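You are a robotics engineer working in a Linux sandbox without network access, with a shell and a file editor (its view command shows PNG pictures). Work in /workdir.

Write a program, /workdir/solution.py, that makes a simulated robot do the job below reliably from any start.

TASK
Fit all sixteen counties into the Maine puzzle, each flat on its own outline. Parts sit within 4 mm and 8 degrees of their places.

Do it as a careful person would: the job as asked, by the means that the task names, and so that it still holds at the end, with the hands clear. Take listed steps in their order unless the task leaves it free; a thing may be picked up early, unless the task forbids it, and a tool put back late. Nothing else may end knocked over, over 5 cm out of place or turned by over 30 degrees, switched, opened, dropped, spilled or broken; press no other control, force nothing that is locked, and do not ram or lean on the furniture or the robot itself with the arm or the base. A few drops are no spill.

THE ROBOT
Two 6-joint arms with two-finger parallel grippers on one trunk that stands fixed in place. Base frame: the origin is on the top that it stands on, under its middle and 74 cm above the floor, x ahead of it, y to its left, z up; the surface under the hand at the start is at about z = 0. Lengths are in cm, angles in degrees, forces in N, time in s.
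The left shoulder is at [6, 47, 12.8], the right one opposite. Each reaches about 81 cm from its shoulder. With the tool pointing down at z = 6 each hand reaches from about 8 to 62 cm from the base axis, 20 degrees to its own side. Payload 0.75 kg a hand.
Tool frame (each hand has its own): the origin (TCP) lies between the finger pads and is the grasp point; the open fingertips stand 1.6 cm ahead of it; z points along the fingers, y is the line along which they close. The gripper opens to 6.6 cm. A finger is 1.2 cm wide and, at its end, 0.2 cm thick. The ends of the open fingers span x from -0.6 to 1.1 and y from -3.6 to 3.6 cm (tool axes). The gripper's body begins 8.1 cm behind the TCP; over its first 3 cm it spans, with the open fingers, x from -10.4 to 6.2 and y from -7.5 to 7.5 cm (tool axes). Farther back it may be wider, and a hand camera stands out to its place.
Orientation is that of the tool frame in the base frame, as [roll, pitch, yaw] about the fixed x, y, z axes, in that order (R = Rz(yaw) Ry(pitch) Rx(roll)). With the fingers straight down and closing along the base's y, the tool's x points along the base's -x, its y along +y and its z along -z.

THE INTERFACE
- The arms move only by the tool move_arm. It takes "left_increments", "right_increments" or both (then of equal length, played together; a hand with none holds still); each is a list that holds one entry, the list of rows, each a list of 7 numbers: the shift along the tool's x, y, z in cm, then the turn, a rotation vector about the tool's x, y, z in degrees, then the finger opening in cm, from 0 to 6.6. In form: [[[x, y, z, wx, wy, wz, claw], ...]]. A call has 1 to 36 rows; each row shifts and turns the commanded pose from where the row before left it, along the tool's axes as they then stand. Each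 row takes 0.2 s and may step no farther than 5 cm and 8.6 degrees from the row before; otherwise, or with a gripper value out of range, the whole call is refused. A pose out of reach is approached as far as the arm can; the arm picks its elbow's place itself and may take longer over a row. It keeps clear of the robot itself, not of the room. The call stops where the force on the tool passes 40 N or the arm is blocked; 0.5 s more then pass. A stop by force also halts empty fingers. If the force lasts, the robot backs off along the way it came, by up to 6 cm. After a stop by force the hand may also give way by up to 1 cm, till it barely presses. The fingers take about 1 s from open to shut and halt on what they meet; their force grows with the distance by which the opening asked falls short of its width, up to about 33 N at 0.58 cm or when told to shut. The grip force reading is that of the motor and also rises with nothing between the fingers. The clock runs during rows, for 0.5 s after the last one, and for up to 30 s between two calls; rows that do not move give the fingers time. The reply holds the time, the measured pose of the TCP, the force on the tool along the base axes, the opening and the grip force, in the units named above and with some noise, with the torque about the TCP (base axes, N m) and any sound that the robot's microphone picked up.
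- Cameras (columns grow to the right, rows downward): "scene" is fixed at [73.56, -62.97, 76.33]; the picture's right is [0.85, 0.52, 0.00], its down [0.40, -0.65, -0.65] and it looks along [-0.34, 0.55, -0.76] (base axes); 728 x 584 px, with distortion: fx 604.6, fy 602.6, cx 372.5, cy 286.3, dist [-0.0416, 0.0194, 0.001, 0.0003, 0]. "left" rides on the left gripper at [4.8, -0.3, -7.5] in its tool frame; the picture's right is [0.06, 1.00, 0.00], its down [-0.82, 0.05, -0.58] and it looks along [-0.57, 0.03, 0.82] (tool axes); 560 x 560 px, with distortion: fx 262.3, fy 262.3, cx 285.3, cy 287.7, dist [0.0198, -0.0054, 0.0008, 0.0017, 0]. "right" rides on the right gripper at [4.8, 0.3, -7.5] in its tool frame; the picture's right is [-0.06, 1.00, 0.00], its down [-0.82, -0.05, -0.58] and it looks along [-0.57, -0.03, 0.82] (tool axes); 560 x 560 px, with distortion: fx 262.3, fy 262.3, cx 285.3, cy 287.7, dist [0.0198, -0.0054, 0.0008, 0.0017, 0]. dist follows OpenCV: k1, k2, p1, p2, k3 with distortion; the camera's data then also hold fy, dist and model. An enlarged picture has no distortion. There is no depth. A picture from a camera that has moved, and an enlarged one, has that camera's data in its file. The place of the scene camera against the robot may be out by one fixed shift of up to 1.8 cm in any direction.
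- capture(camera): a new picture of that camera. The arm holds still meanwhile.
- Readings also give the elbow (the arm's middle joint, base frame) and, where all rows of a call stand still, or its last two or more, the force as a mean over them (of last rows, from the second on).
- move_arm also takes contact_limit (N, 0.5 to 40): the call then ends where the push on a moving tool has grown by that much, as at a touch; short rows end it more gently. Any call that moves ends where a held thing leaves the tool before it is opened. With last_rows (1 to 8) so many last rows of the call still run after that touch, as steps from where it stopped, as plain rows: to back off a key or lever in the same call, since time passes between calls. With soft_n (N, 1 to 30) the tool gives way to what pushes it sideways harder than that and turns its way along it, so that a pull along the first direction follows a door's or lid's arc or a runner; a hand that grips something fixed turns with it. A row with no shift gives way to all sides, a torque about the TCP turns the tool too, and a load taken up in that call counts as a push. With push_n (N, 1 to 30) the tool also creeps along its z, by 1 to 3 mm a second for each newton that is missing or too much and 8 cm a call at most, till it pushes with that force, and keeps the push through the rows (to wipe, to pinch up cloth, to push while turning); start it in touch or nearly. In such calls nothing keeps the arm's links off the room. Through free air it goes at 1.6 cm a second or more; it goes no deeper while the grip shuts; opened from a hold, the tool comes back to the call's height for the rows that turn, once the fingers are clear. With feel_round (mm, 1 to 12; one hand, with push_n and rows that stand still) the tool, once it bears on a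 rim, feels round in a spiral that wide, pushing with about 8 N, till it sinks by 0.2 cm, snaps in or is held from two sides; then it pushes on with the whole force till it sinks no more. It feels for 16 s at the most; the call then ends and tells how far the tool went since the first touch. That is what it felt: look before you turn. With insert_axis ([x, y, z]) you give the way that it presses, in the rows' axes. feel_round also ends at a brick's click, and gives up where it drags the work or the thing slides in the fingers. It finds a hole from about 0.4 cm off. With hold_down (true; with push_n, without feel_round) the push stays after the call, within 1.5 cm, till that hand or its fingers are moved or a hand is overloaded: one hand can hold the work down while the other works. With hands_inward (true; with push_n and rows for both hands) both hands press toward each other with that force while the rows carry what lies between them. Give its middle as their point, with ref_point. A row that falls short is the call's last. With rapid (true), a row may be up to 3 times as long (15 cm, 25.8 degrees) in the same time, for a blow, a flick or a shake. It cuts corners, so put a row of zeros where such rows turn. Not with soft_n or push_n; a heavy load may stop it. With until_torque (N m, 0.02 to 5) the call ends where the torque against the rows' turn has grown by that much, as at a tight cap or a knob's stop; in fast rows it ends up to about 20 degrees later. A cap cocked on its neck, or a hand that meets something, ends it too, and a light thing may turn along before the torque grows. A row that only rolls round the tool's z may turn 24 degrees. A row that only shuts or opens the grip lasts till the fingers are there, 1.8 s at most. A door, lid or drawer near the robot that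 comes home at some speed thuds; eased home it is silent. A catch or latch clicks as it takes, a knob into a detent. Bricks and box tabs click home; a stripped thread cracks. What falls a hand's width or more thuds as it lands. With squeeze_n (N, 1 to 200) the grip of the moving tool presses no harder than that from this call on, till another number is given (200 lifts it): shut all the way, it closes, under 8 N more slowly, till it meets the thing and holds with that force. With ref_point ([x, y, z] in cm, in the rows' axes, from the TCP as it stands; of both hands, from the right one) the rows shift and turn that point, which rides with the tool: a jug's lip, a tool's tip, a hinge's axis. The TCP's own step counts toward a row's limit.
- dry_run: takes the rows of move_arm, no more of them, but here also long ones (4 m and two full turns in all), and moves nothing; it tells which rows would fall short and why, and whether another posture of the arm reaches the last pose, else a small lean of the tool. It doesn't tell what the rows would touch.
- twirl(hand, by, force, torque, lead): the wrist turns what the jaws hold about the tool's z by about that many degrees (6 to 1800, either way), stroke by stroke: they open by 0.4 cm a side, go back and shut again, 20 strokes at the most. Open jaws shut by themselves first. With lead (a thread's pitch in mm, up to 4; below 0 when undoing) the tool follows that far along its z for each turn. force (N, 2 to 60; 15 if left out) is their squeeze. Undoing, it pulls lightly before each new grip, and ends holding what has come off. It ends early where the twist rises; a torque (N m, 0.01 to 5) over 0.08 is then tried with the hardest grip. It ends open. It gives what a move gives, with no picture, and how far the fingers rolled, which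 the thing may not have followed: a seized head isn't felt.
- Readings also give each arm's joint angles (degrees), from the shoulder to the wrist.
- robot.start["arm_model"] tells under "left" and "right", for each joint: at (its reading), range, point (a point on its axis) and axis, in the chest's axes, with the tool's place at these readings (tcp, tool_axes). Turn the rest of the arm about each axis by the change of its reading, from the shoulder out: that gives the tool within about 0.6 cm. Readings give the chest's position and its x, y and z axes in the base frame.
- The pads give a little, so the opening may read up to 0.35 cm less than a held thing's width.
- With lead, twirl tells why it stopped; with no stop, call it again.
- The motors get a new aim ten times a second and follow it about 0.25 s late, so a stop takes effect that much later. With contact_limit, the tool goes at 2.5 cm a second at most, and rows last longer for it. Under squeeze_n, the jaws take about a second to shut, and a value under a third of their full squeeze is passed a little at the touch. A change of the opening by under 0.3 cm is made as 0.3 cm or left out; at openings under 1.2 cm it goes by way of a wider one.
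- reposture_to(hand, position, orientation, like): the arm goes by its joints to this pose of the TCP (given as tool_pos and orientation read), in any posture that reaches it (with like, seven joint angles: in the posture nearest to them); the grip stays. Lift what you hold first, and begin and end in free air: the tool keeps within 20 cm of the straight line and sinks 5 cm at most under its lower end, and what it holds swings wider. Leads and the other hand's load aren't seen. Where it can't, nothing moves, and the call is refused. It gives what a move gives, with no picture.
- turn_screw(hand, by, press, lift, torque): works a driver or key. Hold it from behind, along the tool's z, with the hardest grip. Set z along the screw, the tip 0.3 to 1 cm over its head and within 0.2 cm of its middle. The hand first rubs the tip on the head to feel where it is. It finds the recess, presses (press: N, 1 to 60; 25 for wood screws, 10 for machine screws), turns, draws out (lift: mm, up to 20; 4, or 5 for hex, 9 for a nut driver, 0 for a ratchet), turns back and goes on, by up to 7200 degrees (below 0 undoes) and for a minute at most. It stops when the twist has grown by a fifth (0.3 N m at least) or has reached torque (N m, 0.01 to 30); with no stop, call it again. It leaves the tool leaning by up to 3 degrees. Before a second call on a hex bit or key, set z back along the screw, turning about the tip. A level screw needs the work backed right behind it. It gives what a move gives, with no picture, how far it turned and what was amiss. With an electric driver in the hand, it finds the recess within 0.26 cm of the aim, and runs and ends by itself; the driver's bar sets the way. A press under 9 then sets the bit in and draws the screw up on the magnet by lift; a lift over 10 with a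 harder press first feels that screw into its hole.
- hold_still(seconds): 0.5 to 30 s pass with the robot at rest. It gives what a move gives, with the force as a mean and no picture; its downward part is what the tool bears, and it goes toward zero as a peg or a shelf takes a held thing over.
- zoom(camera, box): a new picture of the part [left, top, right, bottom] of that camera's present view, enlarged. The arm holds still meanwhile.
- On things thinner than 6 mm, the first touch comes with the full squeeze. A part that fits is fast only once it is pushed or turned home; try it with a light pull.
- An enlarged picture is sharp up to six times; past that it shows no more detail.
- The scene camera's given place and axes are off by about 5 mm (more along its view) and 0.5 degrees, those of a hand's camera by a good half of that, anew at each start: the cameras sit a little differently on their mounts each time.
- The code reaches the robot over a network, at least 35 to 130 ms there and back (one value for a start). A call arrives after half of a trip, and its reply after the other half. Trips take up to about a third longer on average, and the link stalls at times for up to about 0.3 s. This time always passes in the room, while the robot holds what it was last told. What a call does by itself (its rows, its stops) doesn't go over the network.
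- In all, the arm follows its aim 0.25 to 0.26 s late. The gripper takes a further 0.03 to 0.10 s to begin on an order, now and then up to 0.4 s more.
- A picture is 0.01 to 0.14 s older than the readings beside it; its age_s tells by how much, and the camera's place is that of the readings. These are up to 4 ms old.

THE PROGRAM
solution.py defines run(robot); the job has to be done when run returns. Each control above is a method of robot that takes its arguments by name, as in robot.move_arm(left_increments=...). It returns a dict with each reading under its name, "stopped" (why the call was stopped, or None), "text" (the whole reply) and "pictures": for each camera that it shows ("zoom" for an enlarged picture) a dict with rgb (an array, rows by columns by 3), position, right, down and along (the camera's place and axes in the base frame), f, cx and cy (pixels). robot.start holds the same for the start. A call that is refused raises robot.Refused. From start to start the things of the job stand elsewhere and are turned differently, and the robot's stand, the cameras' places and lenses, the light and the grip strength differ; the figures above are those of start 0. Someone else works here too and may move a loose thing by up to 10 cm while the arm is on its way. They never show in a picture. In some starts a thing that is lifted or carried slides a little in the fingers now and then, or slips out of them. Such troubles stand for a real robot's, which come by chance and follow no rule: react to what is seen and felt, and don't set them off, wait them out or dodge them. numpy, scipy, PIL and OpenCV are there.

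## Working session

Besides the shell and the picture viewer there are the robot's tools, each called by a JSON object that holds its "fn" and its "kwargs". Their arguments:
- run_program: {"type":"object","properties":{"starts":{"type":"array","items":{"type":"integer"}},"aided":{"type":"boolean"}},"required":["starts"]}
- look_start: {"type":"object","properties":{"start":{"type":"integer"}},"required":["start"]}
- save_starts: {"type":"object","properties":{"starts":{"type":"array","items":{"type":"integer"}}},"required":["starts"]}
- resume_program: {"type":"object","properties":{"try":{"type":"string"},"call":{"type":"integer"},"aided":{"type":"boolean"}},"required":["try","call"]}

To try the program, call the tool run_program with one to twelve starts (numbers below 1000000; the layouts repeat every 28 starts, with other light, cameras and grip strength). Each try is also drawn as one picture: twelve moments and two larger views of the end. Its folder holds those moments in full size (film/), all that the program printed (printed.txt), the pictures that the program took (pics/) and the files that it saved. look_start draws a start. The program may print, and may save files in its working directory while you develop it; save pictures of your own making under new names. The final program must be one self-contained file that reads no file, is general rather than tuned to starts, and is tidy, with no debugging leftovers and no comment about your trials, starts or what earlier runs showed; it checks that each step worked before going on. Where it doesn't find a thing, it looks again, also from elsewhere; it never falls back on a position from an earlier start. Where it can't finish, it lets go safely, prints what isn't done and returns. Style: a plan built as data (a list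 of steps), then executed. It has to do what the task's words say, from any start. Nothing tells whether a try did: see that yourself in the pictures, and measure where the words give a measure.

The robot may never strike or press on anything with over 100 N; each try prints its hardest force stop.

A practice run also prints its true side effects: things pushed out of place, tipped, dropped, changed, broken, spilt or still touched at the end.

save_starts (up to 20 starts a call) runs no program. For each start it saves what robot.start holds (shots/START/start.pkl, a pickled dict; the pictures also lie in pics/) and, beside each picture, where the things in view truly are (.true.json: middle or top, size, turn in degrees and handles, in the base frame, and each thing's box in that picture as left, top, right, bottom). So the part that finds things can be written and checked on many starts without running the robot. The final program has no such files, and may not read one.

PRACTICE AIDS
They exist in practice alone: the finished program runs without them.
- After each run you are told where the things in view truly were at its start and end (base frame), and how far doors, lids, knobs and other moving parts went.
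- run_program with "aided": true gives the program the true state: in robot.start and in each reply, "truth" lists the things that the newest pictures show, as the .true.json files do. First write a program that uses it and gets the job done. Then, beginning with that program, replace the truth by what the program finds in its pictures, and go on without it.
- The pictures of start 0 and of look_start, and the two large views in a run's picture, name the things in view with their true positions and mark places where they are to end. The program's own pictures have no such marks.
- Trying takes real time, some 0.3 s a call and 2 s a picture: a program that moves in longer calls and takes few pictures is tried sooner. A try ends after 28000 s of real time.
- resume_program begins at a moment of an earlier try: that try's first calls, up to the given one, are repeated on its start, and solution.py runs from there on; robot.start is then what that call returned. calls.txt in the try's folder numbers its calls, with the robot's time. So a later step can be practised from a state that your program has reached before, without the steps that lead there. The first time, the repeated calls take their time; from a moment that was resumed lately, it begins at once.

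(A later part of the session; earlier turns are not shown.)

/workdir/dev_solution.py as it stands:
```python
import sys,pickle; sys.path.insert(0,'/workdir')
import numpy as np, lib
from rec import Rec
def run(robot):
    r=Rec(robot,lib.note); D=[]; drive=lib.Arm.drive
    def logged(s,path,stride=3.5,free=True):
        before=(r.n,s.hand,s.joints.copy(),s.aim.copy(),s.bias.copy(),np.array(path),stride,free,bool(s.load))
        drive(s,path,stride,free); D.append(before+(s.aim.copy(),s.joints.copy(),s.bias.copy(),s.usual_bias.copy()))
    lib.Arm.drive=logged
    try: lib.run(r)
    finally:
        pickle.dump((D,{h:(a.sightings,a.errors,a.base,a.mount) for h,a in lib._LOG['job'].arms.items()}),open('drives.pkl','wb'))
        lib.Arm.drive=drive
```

```bash
cd /workdir && cat src/p1_model.py | cut -c1-200 && cat src/p2_vision.py
```

```text
"""Fits the sixteen counties into the Maine puzzle.

Poses are 4x4 matrices. The world's origin lies on the table under the middle of the frame as it is first seen,
x points to the map's east, y to its north, z up. Lengths are in cm, angles in degrees.
"""
import contextlib
import copy
import functools
import itertools

import cv2
import numpy as np
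from scipy.ndimage import gaussian_filter1d
from scipy.optimize import least_squares
from scipy.spatial import ConvexHull
from scipy.spatial.transform import Rotation

# ---------------------------------------------------------------------------------------------- geometry

UP = np.array([0.0, 0.0, 1.0])


def rot(axis, degrees):
    c, s = np.cos(np.radians(degrees)), np.sin(np.radians(degrees))
    return np.array({"x": [[1, 0, 0], [0, c, -s], [0, s, c]],
                     "y": [[c, 0, s], [0, 1, 0], [-s, 0, c]],
                     "z": [[c, -s, 0], [s, c, 0], [0, 0, 1]]}[axis], float)


def from_rotvec(vector):
    return cv2.Rodrigues(np.radians(np.asarray(vector, float)))[0]


def to_rotvec(matrix):
    return Rotation.from_matrix(matrix[:3, :3]).as_rotvec(degrees=True)


def pose(rotation=np.eye(3), position=(0, 0, 0)):
    result = np.eye(4)
    result[:3, :3], result[:3, 3] = rotation, position
    return result


def flat_pose(x, y, z, yaw):
    return pose(rot("z", yaw), (x, y, z))


def inverse(T):
    return pose(T[:3, :3].T, -T[:3, :3].T @ T[:3, 3])


def apply(T, points):
    return np.asarray(points, float) @ T[:3, :3].T + T[:3, 3]


def shifted(T, shift):
    return pose(T[:3, :3], T[:3, 3] + shift)


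def lifted(T, height):
    return shifted(T, height * UP)


def stepped(T, step):
    """T turned by step[:3] and shifted by step[3:], both in its own axes."""
    return T @ pose(from_rotvec(step[:3]), step[3:])


def step_between(A, B):
    change = inverse(A) @ B
    return np.r_[to_rotvec(change), change[:3, 3]]


def yaw_of(T):
    return np.degrees(np.arctan2(T[1, 0] - T[0, 1], T[0, 0] + T[1, 1]))


def tilt_of(T):
    return np.degrees(np.arccos(np.clip(T[2, 2], -1, 1)))


def wrapped(angle):
    return (angle + 180) % 360 - 180


def unit(vectors):
    return vectors / (np.linalg.norm(vectors, axis=-1, keepdims=True) + 1e-12)


def at_height(points, z):
    return np.c_[points, np.full(len(points), z, float)]


def box(x, y, z):
    return np.array(list(itertools.product(x, y, z)), float)


def outward_normals(polygon):
    along = unit(np.roll(polygon, -1, 0) - polygon)
    return np.c_[along[:, 1], -along[:, 0]]


def grown(polygon, margin):
    after = outward_normals(polygon)
    before = np.roll(after, 1, 0)
    return polygon + margin * (after + before) / (1 + (after * before).sum(1))[:, None]


def area_and_centroid(polygon):
    following = np.roll(polygon, -1, 0)
    cross = polygon[:, 0] * following[:, 1] - polygon[:, 1] * following[:, 0]
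    return cross.sum() / 2, ((polygon + following) * cross[:, None]).sum(0) / (3 * cross.sum())


def counterclockwise(polygon):
    return polygon if area_and_centroid(polygon)[0] > 0 else polygon[::-1]


def signed_distance(polygon, points):
    """Distance of each point from the polygon's outline, negative inside."""
    side = np.roll(polygon, -1, 0) - polygon
    offset = points[..., None, :2] - polygon
    share = np.clip((offset * side).sum(-1) / (side ** 2).sum(-1), 0, 1)
    distance = np.linalg.norm(offset - share[..., None] * side, axis=-1).min(-1)
    straddles = (offset[..., 1] < 0) != (offset[..., 1] < side[:, 1])
    to_the_left = offset[..., 0] < offset[..., 1] * side[:, 0] / (side[:, 1] + 1e-12)
    return np.where((straddles & to_the_left).sum(-1) % 2 == 1, -distance, distance)


def sample_segments(starts, ends, spacing, margin):
    """Points along the segments, and the direction of the segment at each."""
    points, directions = [], []
    for start, end in zip(starts, ends):
        length = np.linalg.norm(end - start)
        count = max(1, int(round((length - 2 * margin) / spacing)))
        places = margin + (np.arange(count) + 0.5) / count * (length - 2 * margin)
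        points.append(start + places[:, None] * unit(end - start))
        directions.append(np.tile(unit(end - start), (count, 1)))
    return np.vstack(points), np.vstack(directions)


def sample_outline(polygon, spacing, margin):
    return sample_segments(polygon, np.roll(polygon, -1, 0), spacing, margin)


# -------------------------------------------------------------------------------------------- the puzzle

MAT_TOP, FLOOR, FRAME_TOP = 0.6, 1.35, 1.9
MAT_HALF = np.array([44.0, 16.75])
THICKNESS, KNOB_TOP, KNOB_RADIUS = 0.72, 2.6, 0.55

# Corners of the map: the first 31 run round the state, the others lie where counties meet.
CORNERS = 0.095 * np.array([
    [-13, -4, -3, 5, 39, 65, 66, 84, 83, 98, 111, 85, 61, 39, 21, 17, 20, -1, -26, -51, -71, -91, -108, -108,
     -111, -95, -87, -76, -69, -57, -54, -39, 7, 7, 30, 31, 55, 61, 45, 35, 17, -13, -16, 11, 5, -31, -39, -19,
     -53, -61, -73, -89, -78, -57, -49, -28, -21, -6, -81, -55, -91, 57],
    [161, 159, 147, 140, 153, 132, 33, 25, 3, -4, -27, -49, -61, -73, -57, -69, -95, -107, -119, -123, -135,
     -161, -135, -104, 4, 5, 25, 37, 61, 89, 105, 93, 93, 79, 79, 19, 25, 5, -1, -29, -39, -33, -11, -3, 35,
     -13, 39, -39, -39, -1, 4, -35, -53, -53, -85, -85, -67, -71, -85, -97, -109, -21]]).T
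COUNTIES = {
    "Aroostook": ("pink", [30, 0, 1, 2, 3, 4, 5, 6, 36, 35, 34, 33, 32, 31, 29]),
    "Piscataquis": ("teal", [31, 32, 33, 44, 43, 42, 45, 46]),
    "Somerset": ("red", [29, 31, 46, 45, 42, 41, 47, 48, 49, 50, 26, 27, 28]),
    "Penobscot": ("yellow", [33, 34, 35, 36, 37, 38, 39, 40, 41, 42, 43, 44]),
    "Washington": ("orange", [36, 6, 7, 8, 9, 10, 11, 12, 61, 38, 37]),
    "Hancock": ("green", [38, 61, 12, 13, 14, 40, 39]),
    "Waldo": ("pink", [41, 40, 14, 15, 57, 56, 47]),
    "Knox": ("purple", [57, 15, 16, 17]),
    "Lincoln": ("orange", [56, 57, 17, 18, 55]),
    "Sagadahoc": ("green", [54, 55, 18, 19, 59]),
    "Kennebec": ("yellow", [48, 47, 56, 55, 54, 53]),
    "Androscoggin": ("orange", [52, 53, 54, 59, 58]),
    "Cumberland": ("pink", [58, 59, 19, 20, 60]),
    "York": ("yellow", [23, 60, 20, 21, 22]),
    "Oxford": ("green", [24, 25, 51, 52, 58, 60, 23]),
    "Franklin": ("purple", [25, 26, 50, 49, 48, 53, 52, 51]),
}
RIM = grown(counterclockwise(CORNERS[:31]), 0.06)
FRAME = np.array([[-12.5, -16.5], [12.5, -16.5], [12.5, 16.5], [-12.5, 16.5]])
MAT = FRAME / FRAME[2] * MAT_HALF
BORDERS = np.array(sorted({tuple(sorted(pair)) for _, ring in COUNTIES.values()
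                           for pair in zip(ring, ring[1:] + ring[:1]) if max(pair) > 30}))
# The order of fitting, and the shift from its outline at which each county leaves most room for those to come.
LEANINGS = {
    "York": (0.0, -0.12), "Oxford": (-0.07, -0.02), "Cumberland": (-0.11, -0.07), "Aroostook": (0.0, 0.07),
    "Washington": (0.04, -0.06), "Hancock": (0.03, 0.06), "Penobscot": (0.05, 0.0), "Piscataquis": (0.05, 0.13),
    "Somerset": (0.09, 0.15), "Waldo": (0.09, 0.05), "Knox": (0.06, 0.1), "Lincoln": (0.13, 0.0),
    "Sagadahoc": (-0.09, -0.09), "Androscoggin": (-0.1, -0.14), "Kennebec": (0.14, -0.02), "Franklin": (0.0, 0.0),
}


class Setback(Exception):
    """Something did not go as meant, and the step has to start again."""


class Piece:
    """A county. Its own origin lies on its underside, below the knob.

    home and goal are given in the frame's coordinates. pose is where it was last known to be, and found tells
    whether it is still believed to be there.
    """

    def __init__(self, name):
        self.name = name
        self.colour, ring = COUNTIES[name]
        outline = grown(counterclockwise(CORNERS[ring]), -0.045)
        self.area, knob = area_and_centroid(outline)
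        self.outline = outline - knob
        self.radius = np.linalg.norm(self.outline, axis=1).max()
        self.home = flat_pose(*knob, FLOOR, 0)
        self.goal = shifted(self.home, [*LEANINGS[name], 0])
        self.pose, self.found, self.seated = None, False, False

    def surroundings(self, margin, T=None):
        return (self.pose if T is None else T)[:3, 3] + (self.radius + margin) * box((-1, 1), (-1, 1), [0])

    def footprint(self, T=None):
        return apply(self.pose if T is None else T, at_height(self.outline, 0))[:, :2]


# ------------------------------------------------------------------------------------------------ vision

# The range of hue and the range of saturation of each paint.
PAINTS = {"pink": (-42, 8, 0.13, 0.7), "red": (-9, 12, 0.40, 1.1), "orange": (11, 33, 0.40, 1.1),
          "yellow": (38, 66, 0.38, 1.1), "green": (95, 158, 0.20, 1.1), "teal": (158, 188, 0.28, 1.1),
          "purple": (235, 320, 0.13, 1.1), "blue": (165, 228, 0.08, 1.1), "wood": (20, 43, 0.15, 0.75)}
WHITE = 350
FINE = (0.18, 0.12, 0.08)
EDGE_PITCH = 0.12


def ramp(value, width):
    return np.clip(value / width + 0.5, 0, 1)


def toned(rgb, gains):
    """The colours times the gains, which count less toward white."""
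    return np.float32(WHITE * gains * rgb / (WHITE + (gains - 1) * rgb))


def paint_likeness(rgb, colour, faded=False):
    """How surely each pixel shows that paint, from 0 to 1; faded also takes in what glare makes of it."""
    low, high, pale, strong = PAINTS[colour]
    hsv = cv2.cvtColor(np.float32(rgb).reshape(-1, 1, 3), cv2.COLOR_RGB2HSV).reshape(np.shape(rgb))
    hue_margin = (high - low) / 2 + 6 * faded - np.abs(wrapped(hsv[..., 0] - (high + low) / 2))
    saturation_margin = np.minimum(hsv[..., 1] - pale * (0.45 if faded else 1), strong - hsv[..., 1])
    return ramp(hue_margin, 4) * ramp(saturation_margin, 0.06) * ramp(hsv[..., 2] - (90 if colour == "blue" else 25), 20)


def painted(colour):
    """A likeness that takes in every face with that paint."""
    return lambda rgb, deep: paint_likeness(rgb, colour)


def same_face(colour):
    """A likeness that keeps to one face with that paint; brightness counts less than tint."""
    def likeness(rgb, deep):
        glare = 20 + 0.3 * deep.max(-1, keepdims=True)
        ratio = np.log((rgb + glare) / (deep + glare))
        brightness = ratio.mean(-1)
        tint = np.linalg.norm(ratio - brightness[..., None], axis=-1)
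        possible = (paint_likeness(deep, colour, faded=True) > 0.3) | (deep.min(-1) > 215)
        return possible / (1 + (brightness / 0.25) ** 2 + (tint / 0.12) ** 2)

    return likeness


class View:
    """An undistorted picture and the pose of its camera (x right, y down, z along the view)."""

    def __init__(self, picture, camera_pose, gains):
        self.image = toned(picture["rgb"], gains)
        self.focal, self.centre = picture["f"], np.array([picture["cx"], picture["cy"]])
        self.pose = camera_pose
        self.size = np.array(self.image.shape[1::-1])
        self.hidden = np.zeros(self.image.shape[:2], np.uint8)

    @property
    def eye(self):
        return self.pose[:3, 3]

    def project(self, points):
        local = (points - self.eye) @ self.pose[:3, :3]
        return self.focal * local[..., :2] / np.maximum(local[..., 2:], 0.5) + self.centre

    def scale(self, point):
        """Pixels to a centimetre at that point."""
        return self.focal / max((point - self.eye) @ self.pose[:3, 2], 5.0)

    def colours(self, pixels):
        return cv2.remap(self.image, np.float32(pixels), None, cv2.INTER_LINEAR, borderMode=cv2.BORDER_REPLICATE)

    def shows(self, pixels):
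        return cv2.remap(self.hidden, np.float32(pixels), None, cv2.INTER_NEAREST, borderValue=1) == 0

    def without(self, solids=(), plates=()):
        """This view less what the convex solids and the flat polygons cover."""
        view = copy.copy(self)
        view.hidden = self.hidden.copy()
        for shapes, outline_of in ((solids, cv2.convexHull), (plates, np.asarray)):
            for corners in shapes:
                corners = corners[(corners - self.eye) @ self.pose[:3, 2] > 0.5]
                if len(corners) > 2:
                    cv2.fillPoly(view.hidden, [outline_of(np.int32(np.round(self.project(corners))))], 1)
        return view

    def without_pieces(self, placed, margin):
        """This view less what the pieces cover, each given with its pose."""
        return self.without([knob_solid(T, margin) for _, T in placed],
                            [apply(T, at_height(grown(piece.outline, margin), z))
                             for piece, T in placed for z in (0, THICKNESS / 2, THICKNESS)])


def grid_points(low, high, pitch, z):
    x, y = np.meshgrid(np.arange(low[0], high[0], pitch), np.arange(low[1], high[1], pitch))
    return np.dstack([x, y, np.full_like(x, z, float)])


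def knob_solid(T, margin=0.08):
    ring = np.array([rot("z", angle)[:2, 0] for angle in range(0, 360, 45)]) * (KNOB_RADIUS + margin)
    return apply(T, np.vstack([at_height(ring, THICKNESS), at_height(ring, KNOB_TOP + margin)]))


def match_edges(view, T, points, directions, reach, likeness):
    """Seeks each edge point of the thing at T within reach of where the picture should show it.

    The thing lies to the left of the directions, and likeness tells its colour from what is beside it, given the
    colour a little way inside; without a likeness the edge is a printed line. Returns the points that were found,
    their pixels, the edge's normals there, and how many points were in view.
    """
    world = apply(T, points)
    pixels = view.project(world)
    if len(points) == 0 or not view.shows(pixels[None]).any():
        return np.zeros((0, 3)), np.zeros((0, 2)), np.zeros((0, 2)), 0
    seen = view.shows(pixels[None])[0]
    points, directions, world, pixels = points[seen], directions[seen], world[seen], pixels[seen]
    along = unit(view.project(world + 0.01 * directions @ T[:3, :3].T) - pixels)
    normals = np.c_[-along[:, 1], along[:, 0]]
    scale = view.scale(np.median(world, 0))
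    span = max(2.5, reach * scale)
    pitch = max(0.5, span / 14)
    count = int(span / pitch) + 7
    offsets = np.arange(-count, count + 1) * pitch
    scan = pixels[:, None] + offsets[:, None] * normals[:, None]
    profile = np.mean([view.colours(scan + side * along[:, None]) for side in (-1.5, 0, 1.5)], 0)
    inner, outer = np.roll(profile, 5, 1), np.roll(profile, -5, 1)
    if likeness:
        sharpness = np.linalg.norm(gaussian_filter1d(profile, 1.5, axis=1, order=1), axis=2)
        deep = np.median(profile[:, :5], 1)[:, None]
        past_a_line = view.colours(scan + max(4.5, 0.2 * scale) * normals[:, None])
        inside, outside = likeness(inner, deep), np.maximum(likeness(outer, deep), likeness(past_a_line, deep))
        contrast = np.clip(inside - outside, 0, 1) * (inside > 0.35)
        score = np.minimum(sharpness / 6, 1 + sharpness / 60) * contrast
    else:
        brightness = profile[..., :2].mean(2)
        sharpness = gaussian_filter1d(brightness, 2.0, axis=1, order=2) / (brightness.max(1, keepdims=True) + 10)
        on_wood = np.minimum(inner[..., 0] - inner[..., 2], outer[..., 0] - outer[..., 2]) > 8
        score = sharpness * 60 * on_wood
    peak = (sharpness >= np.roll(sharpness, 1, 1)) & (sharpness > np.roll(sharpness, -1, 1))
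    open_view = view.shows(scan)
    open_view &= np.roll(open_view, 4, 1) & np.roll(open_view, -4, 1)
    score = score * (peak & open_view & (np.abs(offsets) <= span)) / (1 + 0.5 * (offsets / span) ** 2)
    best = np.clip(score.argmax(1), 1, len(offsets) - 2)
    row = np.arange(len(best))
    before, at, after = (sharpness[row, best + k] for k in (-1, 0, 1))
    offset = offsets[best] + 0.5 * pitch * np.clip((before - after) / (before - 2 * at + after - 1e-9), -1, 1)
    found = score[row, best] > 0.15
    return points[found], (pixels + offset[:, None] * normals)[found], normals[found], int(open_view[:, count].sum())


class Fit:
    """Moves a pose until the edges of a thing lie on those in the pictures.

    The spread (three angles, three lengths) tells how far the pose may stray from the guess, about and along the
    axes of the pivot, which is given in the thing's own coordinates. share is the part of the edges in view that
    were met, count their number.
    """

    def __init__(self, edges, views, guess, spread, reaches, pivot=np.eye(4)):
        start = moving = guess @ pivot
        back = inverse(pivot)
        prior = np.diag(1 / np.square(spread))
        for reach in reaches:
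            matches = [(view, *found) for view in views for found in edges(view, moving @ back, reach)]
            tolerance = max(0.015, reach / 5)
            for _ in range(3):
                slopes, misses, pixel = self.linearise(matches, moving, back)
                spreads = np.maximum(tolerance, 0.4 * pixel)
                weights = 0.2 / (spreads ** 2 + misses ** 2)
                self.information = slopes.T @ (slopes * weights[:, None])
                pull = slopes.T @ (weights * misses) + prior @ step_between(start, moving)
                moving = stepped(moving, -np.linalg.solve(self.information + prior, pull))
        self.pose = moving @ back
        self.count = int((np.abs(misses) < np.maximum(0.045, 1.2 * pixel)).sum())
        self.in_view = sum(match[-1] for match in matches)
        self.share = self.count / max(1, self.in_view)

    def good(self, share, count):
        return self.share > share and self.count >= count

    @staticmethod
    def linearise(matches, moving, back):
        """Each edge point's miss in cm, its slopes against a step of the pose, and the size of a pixel there."""
        slopes, misses, pixel = [np.zeros((0, 6))], [np.zeros(0)], [np.zeros(0)]
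        for view, points, pixels, normals, _ in matches:
            points = apply(back, points)
            relative = inverse(view.pose) @ moving
            seen = apply(relative, points)
            depth = np.maximum(seen[:, 2], 0.5)
            ray = seen[:, :2] / depth[:, None]
            gradient = np.c_[normals, -(normals * ray).sum(1)] @ relative[:3, :3]
            slopes.append(np.c_[np.radians(np.cross(points, gradient)), gradient])
            misses.append(((ray - (pixels - view.centre) / view.focal) * normals).sum(1) * depth)
            pixel.append(depth / view.focal)
        return np.vstack(slopes), np.concatenate(misses), np.concatenate(pixel)


def raised(samples, z):
    return at_height(samples[0], z), at_height(samples[1], 0)


FRAME_EDGES = [np.vstack(pair) for pair in zip(raised(sample_outline(RIM[::-1], 0.3, 0.15), FRAME_TOP),
                                               raised(sample_outline(FRAME, 0.6, 0.3), FRAME_TOP))]
PRINTED_LINES = raised(sample_segments(CORNERS[BORDERS[:, 0]], CORNERS[BORDERS[:, 1]], 0.3, 0.15), FLOOR)
BOARD = grid_points(-MAT_HALF + 2, MAT_HALF - 2, 1.0, 0).reshape(-1, 3)
MAT_SPOTS = BOARD[signed_distance(FRAME, BOARD) > 3] + MAT_TOP * UP


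def frame_edges(view, T, reach):
    """The edge finder for the frame. Glare can hide the printed lines, so only those that are found count."""
    found = [match_edges(view, T, *FRAME_EDGES, reach, painted("blue") if reach > 0.5 else same_face("blue"))]
    if reach <= 0.2:
        *lines, _ = match_edges(view, T, *PRINTED_LINES, reach, None)
        found.append((*lines, len(lines[0])))
    return found


def locate_camera(views, frame, spread, reaches, edges=frame_edges):
    """Finds the pose of the camera that took the views, by the frame that they show."""
    fit = Fit(edges, views, frame, spread, reaches, pivot=inverse(frame) @ views[0].pose)
    fit.pose = frame @ inverse(fit.pose) @ views[0].pose
    return fit


def spot_frame(view, low, high):
    """The frame's rough pose within that rectangle, by its pattern of blue and wood on grey, and a score."""
    pitch, half = 0.5, 23
    pixels = view.project(grid_points(np.subtract(low, half), np.add(high, half), pitch, FRAME_TOP))
    level = np.log(view.colours(pixels) + 20)
    features = np.dstack([level[..., 2] - level[..., 0], 0.5 * level[..., 1]])
    cells = grid_points((-half, -half), (half + 0.1, half + 0.1), pitch, 0)
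    pattern = np.zeros(cells.shape[:2] + (2,), np.float32)
    pattern[signed_distance(FRAME, cells) < 0] = 0.25, 0.25
    pattern[signed_distance(RIM, cells) < 0] = -0.3, 0.25
    counted = np.float32((np.abs(cells[..., 0]) < 16) & (np.abs(cells[..., 1]) < 16.5))
    best = -1.0, None
    for yaw in range(0, 360, 3):
        turn = cv2.getRotationMatrix2D((half / pitch, half / pitch), -yaw, 1)
        template, mask = (cv2.warpAffine(layer, turn, counted.shape, flags=cv2.INTER_NEAREST)
                          for layer in (pattern, counted))
        scores = np.nan_to_num(cv2.matchTemplate(features, template, cv2.TM_CCOEFF_NORMED, mask=mask), posinf=0)
        _, score, _, place = cv2.minMaxLoc(scores)
        if score > best[0]:
            best = score, flat_pose(*(np.add(low, pitch * np.array(place))), 0, yaw)
    return best[1], best[0]


def piece_edges(piece):
    """The edge finder for the top of a piece."""
    edge = raised(sample_outline(piece.outline, EDGE_PITCH, 0.1), THICKNESS)

    def edges(view, T, reach):
        view = view.without([knob_solid(T, 0.08 + reach / 3)])
        return [match_edges(view, T, *edge, reach, same_face(piece.colour))]

    return edges


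def puzzle_edges(pieces, frame):
    """The edge finder for the frame together with the pieces that lie in it."""
    def edges(view, T, reach):
        placed = [(piece, T @ inverse(frame) @ piece.pose) for piece in pieces]
        found = frame_edges(view.without_pieces(placed, 0.1 + reach / 2), T, reach)
        view = view.without([knob_solid(place, 0.08 + reach / 3) for _, place in placed])
        for piece, place in placed:
            for points, *rest in piece_edges(piece)(view, place, reach):
                found.append((apply(inverse(T) @ place, points), *rest))
        return found

    return edges


def spot_piece(view, piece, low, high, z, pitch, count, turned=180):
    """The likeliest poses of the piece in that rectangle at height z, by the run of the edges and the paint within.

    They lie apart, or are turned against each other by more than turned.
    """
    pitch = max(pitch, piece.radius / 28)
    cells = grid_points(low, high, pitch / 2, z + THICKNESS)
    pixels = view.project(cells)
    rgb, shown = (cv2.blur(np.float32(layer), (2, 2))[::2, ::2] for layer in (view.colours(pixels), view.shows(pixels)))
    across, along = (cv2.Sobel(np.log(rgb + 40), -1, *axis) / 4 for axis in ((1, 0), (0, 1)))
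    weight = cv2.erode(shown, np.ones((3, 3))) / ((across ** 2 + along ** 2).sum(2) + 0.08 ** 2)
    paint = (paint_likeness(rgb, piece.colour) + paint_likeness(rgb, piece.colour, faded=True)) / 2
    evidence = np.dstack([(along ** 2 - across ** 2).sum(2) * weight, -2 * (across * along).sum(2) * weight, paint * shown])
    half = int(piece.radius / pitch) + 2
    points, directions = sample_outline(piece.outline, pitch / 2, 0.1)
    inner = sample_outline(grown(piece.outline, -0.3), pitch / 2, 0.1)[0]
    found = []
    for yaw in np.linspace(0, 360, 3 * half, endpoint=False):
        turn = rot("z", yaw)[:2, :2]
        template = np.zeros((2 * half + 1, 2 * half + 1, 3), np.float32)
        run = 2 * (np.arctan2(directions[:, 1], directions[:, 0]) + np.radians(yaw))
        for layer, (places, values) in enumerate([(points, np.cos(run)), (points, np.sin(run)), (inner, 0.5)]):
            columns, rows = np.int32(np.round(places @ turn.T / pitch)).T + half
            np.add.at(template[..., layer], (rows, columns), values / len(places))
        scores = cv2.matchTemplate(np.float32(evidence), template, cv2.TM_CCORR)
        for _ in range(count):
            _, score, _, (column, row) = cv2.minMaxLoc(scores)
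            found.append((score, flat_pose(*cells[2 * (row + half), 2 * (column + half), :2], z, yaw)))
            cv2.circle(scores, (column, row), int(2 / pitch), 0, -1)
    distinct = []
    for score, T in sorted(found, key=lambda item: -item[0]):
        if score > 0.35 and len(distinct) < count and all(
                np.linalg.norm(T[:2, 3] - other[:2, 3]) > 2 or abs(wrapped(yaw_of(T) - yaw_of(other))) > turned
                for other in distinct):
            distinct.append(T)
    return distinct


def recognise(view, piece, planes):
    """The best fit of the piece to what lies on one of these planes near its origin, or None."""
    margin, fits = np.full(2, piece.radius + 3), []
    for plane in planes:
        local = copy.copy(view)
        local.pose = inverse(plane) @ view.pose
        doubt = 5 + tilt_of(plane) / 3
        fits += [Fit(piece_edges(piece), [view], plane @ guess, (doubt, doubt, 10, 1, 1, 0.3), reaches + FINE)
                 for guess in spot_piece(local, piece, -margin, margin, 0, 0.08, 4, 15)
                 for reaches in ((0.5, 0.35, 0.25), (0.2,))]
    return max(fits, key=lambda fit: (fit.share + 0.2 * knob_seen(view, piece, fit.pose)) * (fit.count > 20), default=None)


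def knob_seen(view, piece, T):
    """How much of where the knob should be shows bare wood that stands out from the piece's face."""
    knob = view.project(apply(T, box((-0.3, 0, 0.3), (-0.3, 0, 0.3), np.linspace(1.0, KNOB_TOP - 0.2, 6))))[None]
    face = view.project(apply(T, at_height(sample_outline(grown(piece.outline, -0.3), 0.2, 0)[0], THICKNESS)))[None]
    knob, face = view.colours(knob)[view.shows(knob)], view.colours(face)[view.without([knob_solid(T)]).shows(face)]
    if len(knob) == 0 or len(face) == 0:
        return 0.0
    return np.mean(paint_likeness(knob, "wood") * (same_face(piece.colour)(knob, np.median(face, 0)[None]) < 0.6))
```

```bash
cd /workdir && cat src/p3_arm.py src/p4_plan.py; cat lib.py; cp dev_solution.py solution.py
```

```text
# -------------------------------------------------------------------------------------------------- arms

UPPER_ARM, FOREARM, HAND = 30.59, 30.0, 20.0
ELBOW_KINK = 11.31
WRIST_TO_TOOL = rot("y", 90)
POINTING_DOWN = rot("y", 180)
JOINT_LOW = np.array([-165, -98, ELBOW_KINK + 9, -160, 8, -166])
JOINT_HIGH = np.array([76, 66, 172, 160, 121, 166])
JOINT_JITTER = np.array([0.07, 0.10, 0.12, 0.06, 0.06, 0.06])
# How far off the model may be: joint zeros, the arm's foot (turn, shift), the camera on its mount (turn, shift).
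MODEL_SPREAD = np.array([4.0] * 6 + [1.0] * 3 + [1.5] * 3 + [0.4] * 3 + [0.3] * 3)
WIDE_OPEN, EMPTY_WIDTH = 6.6, 0.45
SAFE_HEIGHT = FLOOR + KNOB_TOP + 1.0


def finger_solids(opening):
    solids = []
    for side in (-1, 1):
        inner = side * opening / 2
        solids.append(np.vstack([box((-0.55, 0.75), (inner, inner + side * 0.25), [1.75]),
                                 box((-2.3, 2.3), (inner, inner + side * 2.7), [-4.5]),
                                 box((-2.3, 2.3), (inner, inner + side * 2.7), [-8.0])]))
    return solids


BODY_SOLIDS = [box((-2.4, 2.4), (-7.5, 7.5), (-7.6, -11)), box((-4, 4), (-4.5, 4.5), (-8, -20)),
               np.vstack([box([4.0], (-1.3, 1.3), (-6.9, -10)), box([5.7], (-1.3, 1.3), [-6.8]),
                          box([6.9], (-1.3, 1.3), (-8.5, -10))]),
               np.vstack([box([-2], (-3, 3), (-9, -15)), box([-10.4], (-3, 3), (-10.5, -15)), box([-7], (-3, 3), [-8.1])])]


def jacobian(pose_at, q):
    now = pose_at(q)
    return np.array([step_between(now, pose_at(q + 0.01 * row)) / 0.01 for row in np.eye(6)]).T


def picture_pose(picture):
    u, _, v = np.linalg.svd(np.array([picture["right"], picture["down"], picture["along"]]).T)
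    return pose(u @ v, picture["position"])


class Camera:
    """Takes undistorted pictures of the whole view or of a part of it."""

    def __init__(self, robot, name):
        self.robot, self.name = robot, name
        picture = robot.start["pictures"][name]
        self.focal, self.centre = picture["f"], np.array([picture["cx"], picture["cy"]])
        self.size = np.array(picture["rgb"].shape[1::-1])
        self.gains = np.ones(3)
        self.pose = picture_pose(picture)

    def pixels(self, points):
        local = apply(inverse(self.pose), points)
        return self.focal * local[..., :2] / np.maximum(local[..., 2:], 0.5) + self.centre

    def look(self, points=None):
        """A view of everything, or an enlarged one that holds the points, with at most 45 pixels to a centimetre."""
        middle, half = self.size / 2, self.size / 2
        if points is not None:
            most = np.clip(45 * np.linalg.norm(points.mean(0) - self.pose[:3, 3]) / self.focal, 1, 6)
            pixels = np.clip(self.pixels(points), 0, self.size)
            half = half * np.clip((1.1 * np.ptp(pixels, axis=0) / self.size).max(), 1 / most, 1)
            middle = np.clip((pixels.min(0) + pixels.max(0)) / 2, half, self.size - half)
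        corners = [int(round(value)) for value in (*(middle - half), *(middle + half))]
        return View(self.robot.zoom(camera=self.name, box=corners)["pictures"]["zoom"], self.pose, self.gains)

    def balance(self, view, T=np.eye(4)):
        """Sets the colour gains so that the mat, which lies at T, comes out grey; tells whether it is in view."""
        pixels = view.project(apply(T, MAT_SPOTS))[None]
        colours = view.colours(pixels)[view.shows(pixels)] + 1
        if len(colours) < 50:
            return False
        odds = colours / np.maximum(WHITE - colours, 1)
        darker = colours.max(1) <= np.percentile(colours.max(1), 70)
        self.gains = self.gains * np.median((odds[:, 1:2] / odds)[darker], 0)
        return True


class Arm:
    """One arm: its kinematic model, corrected by what its camera sees, and moves that allow for friction."""

    def __init__(self, robot, hand):
        self.robot, self.hand = robot, hand
        self.side = 1 if hand == "right" else -1
        self.shoulder = np.array([6.0, -47.0 * self.side, 12.8])
        self.camera = Camera(robot, hand)
        self.mount = inverse(self.read_pose(robot.start)) @ self.camera.pose
        self.base = np.eye(4)
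        self.errors = np.zeros(18)
        self.foot = np.eye(4)
        self.sightings = []
        self.order = WIDE_OPEN
        self.take(robot.start)
        self.aim, self.aim_known = self.joints.copy(), False
        self.bias, self.usual_bias = np.zeros(6), np.zeros(6)
        self.load, self.held, self.taken_at = None, np.eye(4), None

    # The model.

    def read_pose(self, reply):
        angles = reply[self.hand + "_orientation"]
        return pose(Rotation.from_euler("xyz", angles, degrees=True).as_matrix(), reply[self.hand + "_tool_pos"])

    def take(self, reply):
        """Merges the readings of the joints and of the tool's pose."""
        q = np.delete(reply[self.hand + "_joint angles"], 2)
        weights = 1 / np.array([0.03] * 3 + [0.008] * 3)
        slopes = jacobian(lambda joints: self.links(joints)[2], q) * weights[:, None]
        miss = step_between(self.links(q)[2], self.read_pose(reply)) * weights
        self.joints = q + np.linalg.solve(slopes.T @ slopes + np.eye(6) / 0.04 ** 2, slopes.T @ miss)
        self.width = reply[self.hand + "_width"]
        self.refresh()

    def refresh(self):
        self.foot = self.footing(self.errors)
        self.camera.pose = self.camera_at(self.joints, self.errors)

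    def links(self, q):
        """The elbow, the wrist and the tool's pose in the robot's frame, by the uncorrected model."""
        waist = rot("z", self.side * q[0])
        forearm = waist @ rot("y", q[1] + q[2] - 90)
        elbow = self.shoulder + UPPER_ARM * (waist @ rot("y", q[1] + ELBOW_KINK - 90))[:, 0]
        wrist = elbow + FOREARM * forearm[:, 0]
        axes = forearm @ rot("x", self.side * q[3]) @ rot("y", q[4]) @ rot("x", self.side * q[5]) @ WRIST_TO_TOOL
        return elbow, wrist, pose(axes, wrist + HAND * axes[:, 2])

    def solve(self, T):
        wrist = T[:3, 3] - HAND * T[:3, 2] - self.shoulder
        span = np.linalg.norm(wrist)
        if not 2 < span < UPPER_ARM + FOREARM:
            return None
        waist, rise = np.degrees([np.arctan2(wrist[1], wrist[0]), np.arcsin(wrist[2] / span)])
        upper, lower = (np.degrees(np.arccos((a * a + span * span - b * b) / (2 * a * span)))
                        for a, b in ((UPPER_ARM, FOREARM), (FOREARM, UPPER_ARM)))
        m = (rot("z", waist) @ rot("y", lower - rise)).T @ T[:3, :3] @ WRIST_TO_TOOL.T
        twist, bend, roll = np.degrees([np.arctan2(m[1, 0], -m[2, 0]), np.arccos(np.clip(m[0, 0], -1, 1)),
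                                        np.arctan2(m[0, 1], m[0, 2])])
        return np.array([self.side * waist, 90 - ELBOW_KINK - rise - upper, ELBOW_KINK + upper + lower,
                         self.side * twist, bend, self.side * roll])

    def footing(self, errors):
        return stepped(self.base @ pose(position=self.shoulder), errors[6:12]) @ pose(position=-self.shoulder)

    def camera_at(self, q, errors):
        return stepped(self.footing(errors) @ self.links(q + errors[:6])[2] @ self.mount, errors[12:])

    def tool_at(self, q):
        return self.foot @ self.links(q + self.errors[:6])[2]

    @property
    def tool(self):
        return self.tool_at(self.joints)

    @property
    def root(self):
        return apply(self.foot, self.shoulder)

    def joints_for(self, T, slack=0.0):
        """The joint readings at which the tool truly stands at T, or None if it cannot."""
        q = self.solve(inverse(self.foot) @ T)
        if q is not None:
            q = q - self.errors[:6]
            if np.all(q > JOINT_LOW - slack) and np.all(q < JOINT_HIGH + slack):
                return q
        return None

    def joints_to_bring(self, target):
        """The joint readings at which the load, or else the knob between the fingers, is at the target."""
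        q = self.joints_for(target @ inverse(self.held), 3.0)
        if q is None:
            raise Setback("out of reach")
        return q

    def leaning(self, position, lean, roll, aside=0.0):
        """A tool pose that points away from the shoulder by lean and is rolled about its own axis."""
        outward = np.asarray(position) - self.root
        heading = np.degrees(np.arctan2(outward[1], outward[0])) + aside
        return pose(rot("z", heading) @ rot("y", -lean) @ POINTING_DOWN @ rot("z", roll), position)

    def solids(self, margin=0.1):
        """Convex solids that hold the gripper and the arm."""
        elbow, wrist, _ = self.links(self.joints + self.errors[:6])
        foot = self.shoulder * [1, 1, 0]
        chain = apply(self.foot, [foot, self.shoulder, elbow, wrist])
        pad = box((-1, 1), (-1, 1), (-1, 1))
        parts = [apply(self.tool, (solid[:, None] + margin * pad).reshape(-1, 3))
                 for solid in finger_solids(self.width) + BODY_SOLIDS]
        return parts + [np.vstack([a + 4.5 * pad, b + 4.5 * pad]) for a, b in zip(chain, chain[1:])]

    def learn(self, fit):
        """Adds a camera pose that was found on the frame, and fits the model to all of them."""
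        spread = np.linalg.inv(fit.information + 1e-3 * np.eye(6)) + np.diag([0.03 ** 2] * 3 + [0.012 ** 2] * 3)
        self.sightings.append((self.joints.copy(), fit.pose, np.linalg.cholesky(np.linalg.inv(spread)).T))

        def misses(errors):
            return np.concatenate([weight @ step_between(seen, self.camera_at(q, errors))
                                   for q, seen, weight in self.sightings] + [errors / MODEL_SPREAD])

        self.errors = least_squares(misses, self.errors, x_scale=MODEL_SPREAD).x
        self.refresh()

    # Moves.

    def leverage(self, q):
        """How far out the weight hangs from the shoulder and from the elbow, in arm's lengths."""
        elbow, wrist, tool = self.links(q)
        weight = 0.35 * elbow + 0.65 * (wrist + 6 * tool[:3, 2])
        outward = rot("z", self.side * q[0])[:, 0]
        return (weight - self.shoulder) @ outward / 50, (weight - elbow) @ outward / 25

    def sag(self, q):
        shoulder, elbow = self.leverage(q)
        return np.array([0, -1.4 * shoulder, -0.45 * elbow, 0, 0, 0])

    def friction(self, q):
        return np.array([0.36, 0.25 + 0.75 * max(self.leverage(q)[0], 0.2), 0.36, 0.14, 0.16, 0.3])

    def send(self, aims, stride=3.5):
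        """Takes the commanded joints through these values."""
        rows, before, last = [], self.links(self.aim)[2], self.aim
        for aim in aims:
            for count in itertools.count(1):
                poses = [before] + [self.links(q)[2] for q in np.linspace(last, aim, count + 1)[1:]]
                steps = np.array([step_between(a, b) for a, b in zip(poses, poses[1:])])
                if (np.linalg.norm(steps[:, :3], axis=1).max() < 8.0
                        and np.linalg.norm(steps[:, 3:], axis=1).max() < stride):
                    break
            rows += [[*map(float, step[3:]), *map(float, step[:3]), self.order] for step in steps]
            before, last = poses[-1], aim
        rows.append([0.0] * 6 + [self.order])
        for first in range(0, len(rows), 36):
            reply = self.robot.move_arm(**{self.hand + "_increments": [rows[first:first + 36]]})
            self.take(reply)
            trouble = reply["stopped"]
            if self.load:
                self.load.pose = self.tool @ self.held
                if self.width < EMPTY_WIDTH:
                    self.load.found, self.load, trouble = False, None, "the piece slipped out"
            if trouble:
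                self.aim, self.aim_known, self.bias = self.joints.copy(), False, self.usual_bias.copy()
                raise Setback(trouble)
        self.aim = last

    def drive(self, path, stride=3.5, free=True):
        """Takes the joints through these readings, leading each by its friction; one that stays is left slack.

        What else the joints lag by is learnt from moves in free air. That changes as the command travels.
        """
        before, aims = self.joints, []
        for q in path:
            aims.append(q + self.sag(q) + self.friction(q) * np.sign(q - before))
            way, before = np.sign(q - before), q
        change = step_between(self.links(self.aim)[2], self.links(aims[-1] + self.bias)[2])
        travel = np.linalg.norm(change[3:]) + 0.5 * np.linalg.norm(change[:3])
        self.bias = self.usual_bias + np.exp(-travel / 1.5) * (self.bias - self.usual_bias)
        start = self.joints
        self.send([aim + self.bias for aim in aims], stride)
        if free:
            lead, band = self.aim - self.joints - self.sag(self.joints), self.friction(self.joints)
            sliding = (way * (self.joints - start) > 0.07) | (np.abs(self.joints - start) > 2)
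            stuck = np.where(way * (path[-1] - self.joints) > 0, lead - 0.85 * way * band,
                             np.clip(self.bias, lead - band, lead + band))
            self.bias = np.where(sliding & (way != 0), lead - way * band, stuck)
            if np.abs(self.bias).max() > 5:
                note('BIAS', self.bias, self.joints)  #D
                self.aim_known, self.bias = False, self.usual_bias.copy()
            self.usual_bias += 0.1 * np.clip(self.bias - self.usual_bias, -1, 1) * sliding

    def reposture(self, q):
        """Goes to these joint readings by an absolute order, after which the commanded pose is known."""
        T = self.links(q)[2]
        angles = Rotation.from_matrix(T[:3, :3]).as_euler("xyz", degrees=True)
        self.take(self.robot.reposture_to(hand=self.hand, position=T[:3, 3].tolist(), orientation=angles.tolist(),
                                          like=np.insert(q, 2, 0).tolist()))
        self.aim, self.aim_known, self.bias = q, True, self.usual_bias.copy()

    def lowest(self, q):
        """The height of the lowest point of the gripper and its load at these joint readings."""
        points = finger_solids(self.order) + BODY_SOLIDS
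        if self.load:
            points.append(apply(self.held, at_height(self.load.outline, 0)))
        return apply(self.tool_at(q), np.vstack(points))[:, 2].min()

    def clear(self, q, height=SAFE_HEIGHT):
        """These joint readings, changed if need be so that the gripper and its load are above that height."""
        rise = height - self.lowest(q)
        if rise <= 0:
            return q
        straight = self.joints_for(lifted(self.tool_at(q), rise), 3.0)
        if straight is not None and straight[2] > JOINT_LOW[2] + 6 and np.abs(straight - q).max() < 4 * rise + 2:
            return straight
        reach = np.linalg.norm((self.tool_at(q)[:3, 3] - self.root)[:2])
        return q - np.eye(6)[1] * np.degrees(rise / max(reach, 15))

    def rise(self, height=SAFE_HEIGHT):
        if self.lowest(self.joints) < height - 0.3:
            self.drive([self.clear(self.joints, height)], 1.5)

    def travel(self, q):
        """Rises clear of the knobs and goes across, to these joint readings or to above them."""
        if not self.aim_known:
            self.rise(SAFE_HEIGHT + 1.5)
            self.reposture(self.joints + self.sag(self.joints))
        start, end = self.clear(self.joints), self.clear(q)
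        path = [self.clear(joints) for joints in np.linspace(start, end, 2 + int(np.abs(end - start).max() / 12))]
        self.drive(path[0 if self.lowest(self.joints) < SAFE_HEIGHT else 1:], 4.0)

    def error(self, target):
        """The step that takes the load, or else the knob between the fingers, to the target."""
        return step_between(self.tool @ self.held, target)

    def move(self, target, stride=3.5, free=True):
        self.drive([self.joints_to_bring(target)], stride, free)

    def nudge(self, target, tolerance, free=True):
        """One step toward the target, by the joints that bring it nearest.

        Each joint that has to move adds some jitter, so those that are not needed stay put.
        """
        wanted = self.error(target) / tolerance
        slopes = jacobian(lambda q: self.tool_at(q) @ self.held, self.joints) / np.array(tolerance)[:, None]
        options = []
        for chosen in itertools.product((False, True), repeat=6):
            used = slopes * chosen
            change = np.linalg.solve(used.T @ used + 0.05 * np.eye(6), used.T @ wanted) * chosen
            cost = np.sum((used @ change - wanted) ** 2) + np.sum((used * JOINT_JITTER) ** 2)
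            options.append((cost if any(chosen) else np.inf, tuple(change)))
        self.drive([self.joints + min(options)[1]], 0.5, free)

    def settle(self, target, tolerance, tries, level=True):
        """Nudges until the error lies within the tolerance. A tilt takes all joints, so it is put right first."""
        if level and np.any(np.abs(self.error(target)[:2]) > tolerance[:2]):
            self.move(target, 0.5)
        for _ in range(tries):
            note('   e', self.error(target))  #D
            if np.all(np.abs(self.error(target)[2:]) < tolerance[2:]):
                break
            self.nudge(target, tolerance)

    def grip(self, opening):
        self.order = opening
        self.send([])


# ---------------------------------------------------------------------------------------------- planning

PICK_OPENING, TIGHT_OPENING = 3.0, 1.9
HOVER = 0.1


def room(outline, others, shifts):
    """How far the outline, in the frame's coordinates, keeps from the rim and the others at each shift."""
    moved = outline + shifts[:, None]
    gaps = [-signed_distance(RIM, moved).max(1), signed_distance(outline, RIM - shifts[:, None]).min(1)]
    for other in others:
        gaps += [signed_distance(other, moved).min(1), signed_distance(outline, other - shifts[:, None]).min(1)]
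    return np.min(gaps, 0)


def way_in(piece, others):
    """Where to lower the piece between the others so that it can slide on to its goal, and the room it has there."""
    outline = piece.footprint(piece.goal)
    others = [other for other in others if signed_distance(outline, other).min() < 2]
    shifts = np.vstack([grid_points((-size, -size), (1.01 * size, 1.01 * size), size / 10, 0).reshape(-1, 3)[:, :2]
                        for size in (0.25, 1.0)])
    rooms = room(outline, others, shifts)
    least = min(0.02, room(outline, others, np.zeros((1, 2)))[0]) - 0.02
    best = next(k for k in np.argsort(0.06 * np.linalg.norm(shifts, axis=1) - np.minimum(rooms, 0.28))
                if room(outline, others, np.linspace((0, 0), shifts[k], 10)).min() >= least)
    return shifted(piece.goal, [*shifts[best], 0]), rooms[best]


def grasp_pose(heading, lean):
    """The tool's pose, in a piece's coordinates, with the knob between the fingertips."""
    axes = rot("z", heading) @ rot("y", -lean) @ POINTING_DOWN
    past_knob = (0.9 - 0.65 * abs(np.sin(np.radians(lean)))) / np.cos(np.radians(lean))
    return pose(axes, 2.0 * UP - axes @ [0.1, 0, 1.75 - past_knob])


GRASPS = [grasp_pose(heading, lean) for lean in (-55, -48, -42, -35, -28, -20, -10, 0, 10, 20, 28, 35, 42, 48, 55)
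          for heading in range(0, 360, 10)]


@functools.lru_cache
def gripper_faces(opening):
    return [np.unique(ConvexHull(solid).equations.round(4), axis=0)
            for solid in [np.vstack(finger_solids(opening))] + BODY_SOLIDS]


def gripper_gap(tool, opening, balls):
    """How far the gripper keeps from these balls (x, y, z, radius)."""
    local = apply(inverse(tool), balls[:, :3])
    return min(((local @ faces[:, :3].T + faces[:, 3]).max(1) - balls[:, 3]).min() for faces in gripper_faces(opening))


def grasp_cost(arm, tool, opening, balls, eye):
    """How awkward it is for the arm to work at that pose; infinite where it cannot."""
    q = arm.joints_for(tool)
    if q is None or arm.joints_for(lifted(tool, 1.5)) is None:
        return np.inf
    gap = gripper_gap(tool, opening, balls)
    if gap < -0.15 or apply(tool, np.vstack(BODY_SOLIDS))[:, 2].min() < 2.6:
        return np.inf
    limits = np.minimum(q - JOINT_LOW, JOINT_HIGH - q)
    camera_slant = tilt_of(tool @ pose(rot("y", 155)))
    in_the_way = unit(eye - tool[:3, 3]) @ -tool[:3, 2] > 0.8
    return ((35 / (q[2] - ELBOW_KINK)) ** 2 + (18 / q[4]) ** 2 + np.sum(np.maximum(1 - limits / 8, 0) ** 2) * 2
            + (tilt_of(tool @ pose(POINTING_DOWN)) / 35) ** 2 + (camera_slant / 55) ** 4
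            + 4 * max(1 - gap / 0.35, 0) ** 2 + 0.3 * in_the_way)
import pickle,json,time,glob,os
for _f in sorted(glob.glob('/workdir/src/p[0-9]_*.py')): exec(compile(open(_f).read(),_f,'exec'))
np.set_printoptions(suppress=True,precision=3,linewidth=220)
def picpose(p):
    R=np.array([p['right'],p['down'],p['along']]).T; u,_,v=np.linalg.svd(R); return pose(u@v,p['position'])
def truth_frame(T):
    f=T['puzzle frame']; return flat_pose(*f['centre'][:2],0,f['yaw'])
def truth_piece(T,p):
    t=T[p.name.lower()+' piece']; mid=(p.outline.max(0)+p.outline.min(0))/2
    R=rot('z',t['yaw']); return inverse(truth_frame(T))@pose(R,np.array(t['centre'][:2]+[t['foot_top_z'][0]])-R@np.r_[mid,0])
def draw_piece(im,v,p,T,col=(255,255,255),k=1):
    for z in (0,THICKNESS):
        cv2.polylines(im,[np.int32(16*(k*(v.project(apply(T,at_height(p.outline,z)))+.5)-.5))],True,col,1,cv2.LINE_AA,4)
    cv2.polylines(im,[cv2.convexHull(np.int32(16*(k*(v.project(knob_solid(T,0))+.5)-.5)))],True,col,1,cv2.LINE_AA,4)
def bgr(v): return np.ascontiguousarray(np.uint8(np.clip(v.image,0,255))[...,::-1])
def sheet(ims,n,path='/workdir/view/a.png',w=400):
    ims=[cv2.resize(i,(w,w*ims[0].shape[0]//ims[0].shape[1]),interpolation=cv2.INTER_AREA) for i in ims]; ims+=[ims[0]*0]*(-len(ims)%n)
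    cv2.imwrite(path,np.vstack([np.hstack(ims[i:i+n]) for i in range(0,len(ims),n)]))
_LOG={'f':None,'r':None,'n':0}
def brief(T): return np.r_[T[:3,3],yaw_of(T),tilt_of(T)].round(2)
def note(*a,pic=None):
    if _LOG['f'] is None: return
    tag=''
    if pic:
        v,items=pic; _LOG['n']+=1; tag=f" <{_LOG['n']}>"; im=bgr(v); im[v.hidden>0]=im[v.hidden>0]*.6+[0,0,60]
        for p,T in items: draw_piece(im,v,p,T)
        os.makedirs('dbg',exist_ok=True); job=_LOG.get('job'); w=copy.copy(v); w.image=cv2.imencode('.png',np.uint8(np.clip(v.image*.8,0,255)))[1]; w.hidden=cv2.imencode('.png',v.hidden)[1]
        pickle.dump((w.__dict__,[(p.name,T) for p,T in items],job.frame,{n:p.pose for n,p in job.pieces.items()},a[:1]),open(f"dbg/{_LOG['n']:03d}.pkl",'wb')); cv2.imwrite(f"dbg/{_LOG['n']:03d}.jpg",im)
    if a or tag: print(f"[{_LOG['r'].n}]",*[np.array2string(x,precision=2,max_line_width=200,separator=' ').replace('  ',' ') if isinstance(x,np.ndarray) else x for x in a],tag,file=_LOG['f'],flush=True)
def start_log(r,job): _LOG.update(f=open('log.txt','w'),r=r,n=0,job=job)
def load_dbg(run,k):
    d,items,frame,poses,a=pickle.load(open(f'/workdir/runs/{run}/dbg/{k:03d}.pkl','rb')); v=View.__new__(View); v.__dict__.update(d)
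    v.image=np.float32(cv2.imdecode(v.image,-1))/.8; v.hidden=cv2.imdecode(v.hidden,-1)
    job=Job.__new__(Job); job.frame=frame; job.pieces={n:Piece(n) for n in COUNTIES}
    for n,T in poses.items(): job.pieces[n].pose=T
    return v,[(job.pieces[n],T) for n,T in items],job,a
def draw_matches(v,edges,T,reach=.08,k=2):
    im=cv2.resize(bgr(v),None,fx=k,fy=k,interpolation=cv2.INTER_CUBIC); im[cv2.resize(v.hidden,None,fx=k,fy=k,interpolation=0)>0]//=2
    for (pts,px,nr,n),col in zip(edges(v,T,reach),((255,0,0),(0,0,255))):
        for a,b in zip(v.project(apply(T,pts)),px):
            cv2.circle(im,tuple(np.int32((k*(b+.5)-.5)*16)),24,col,-1,cv2.LINE_AA,4); cv2.circle(im,tuple(np.int32((k*(a+.5)-.5)*16)),10,(255,255,255),-1,cv2.LINE_AA,4)
    return im
```

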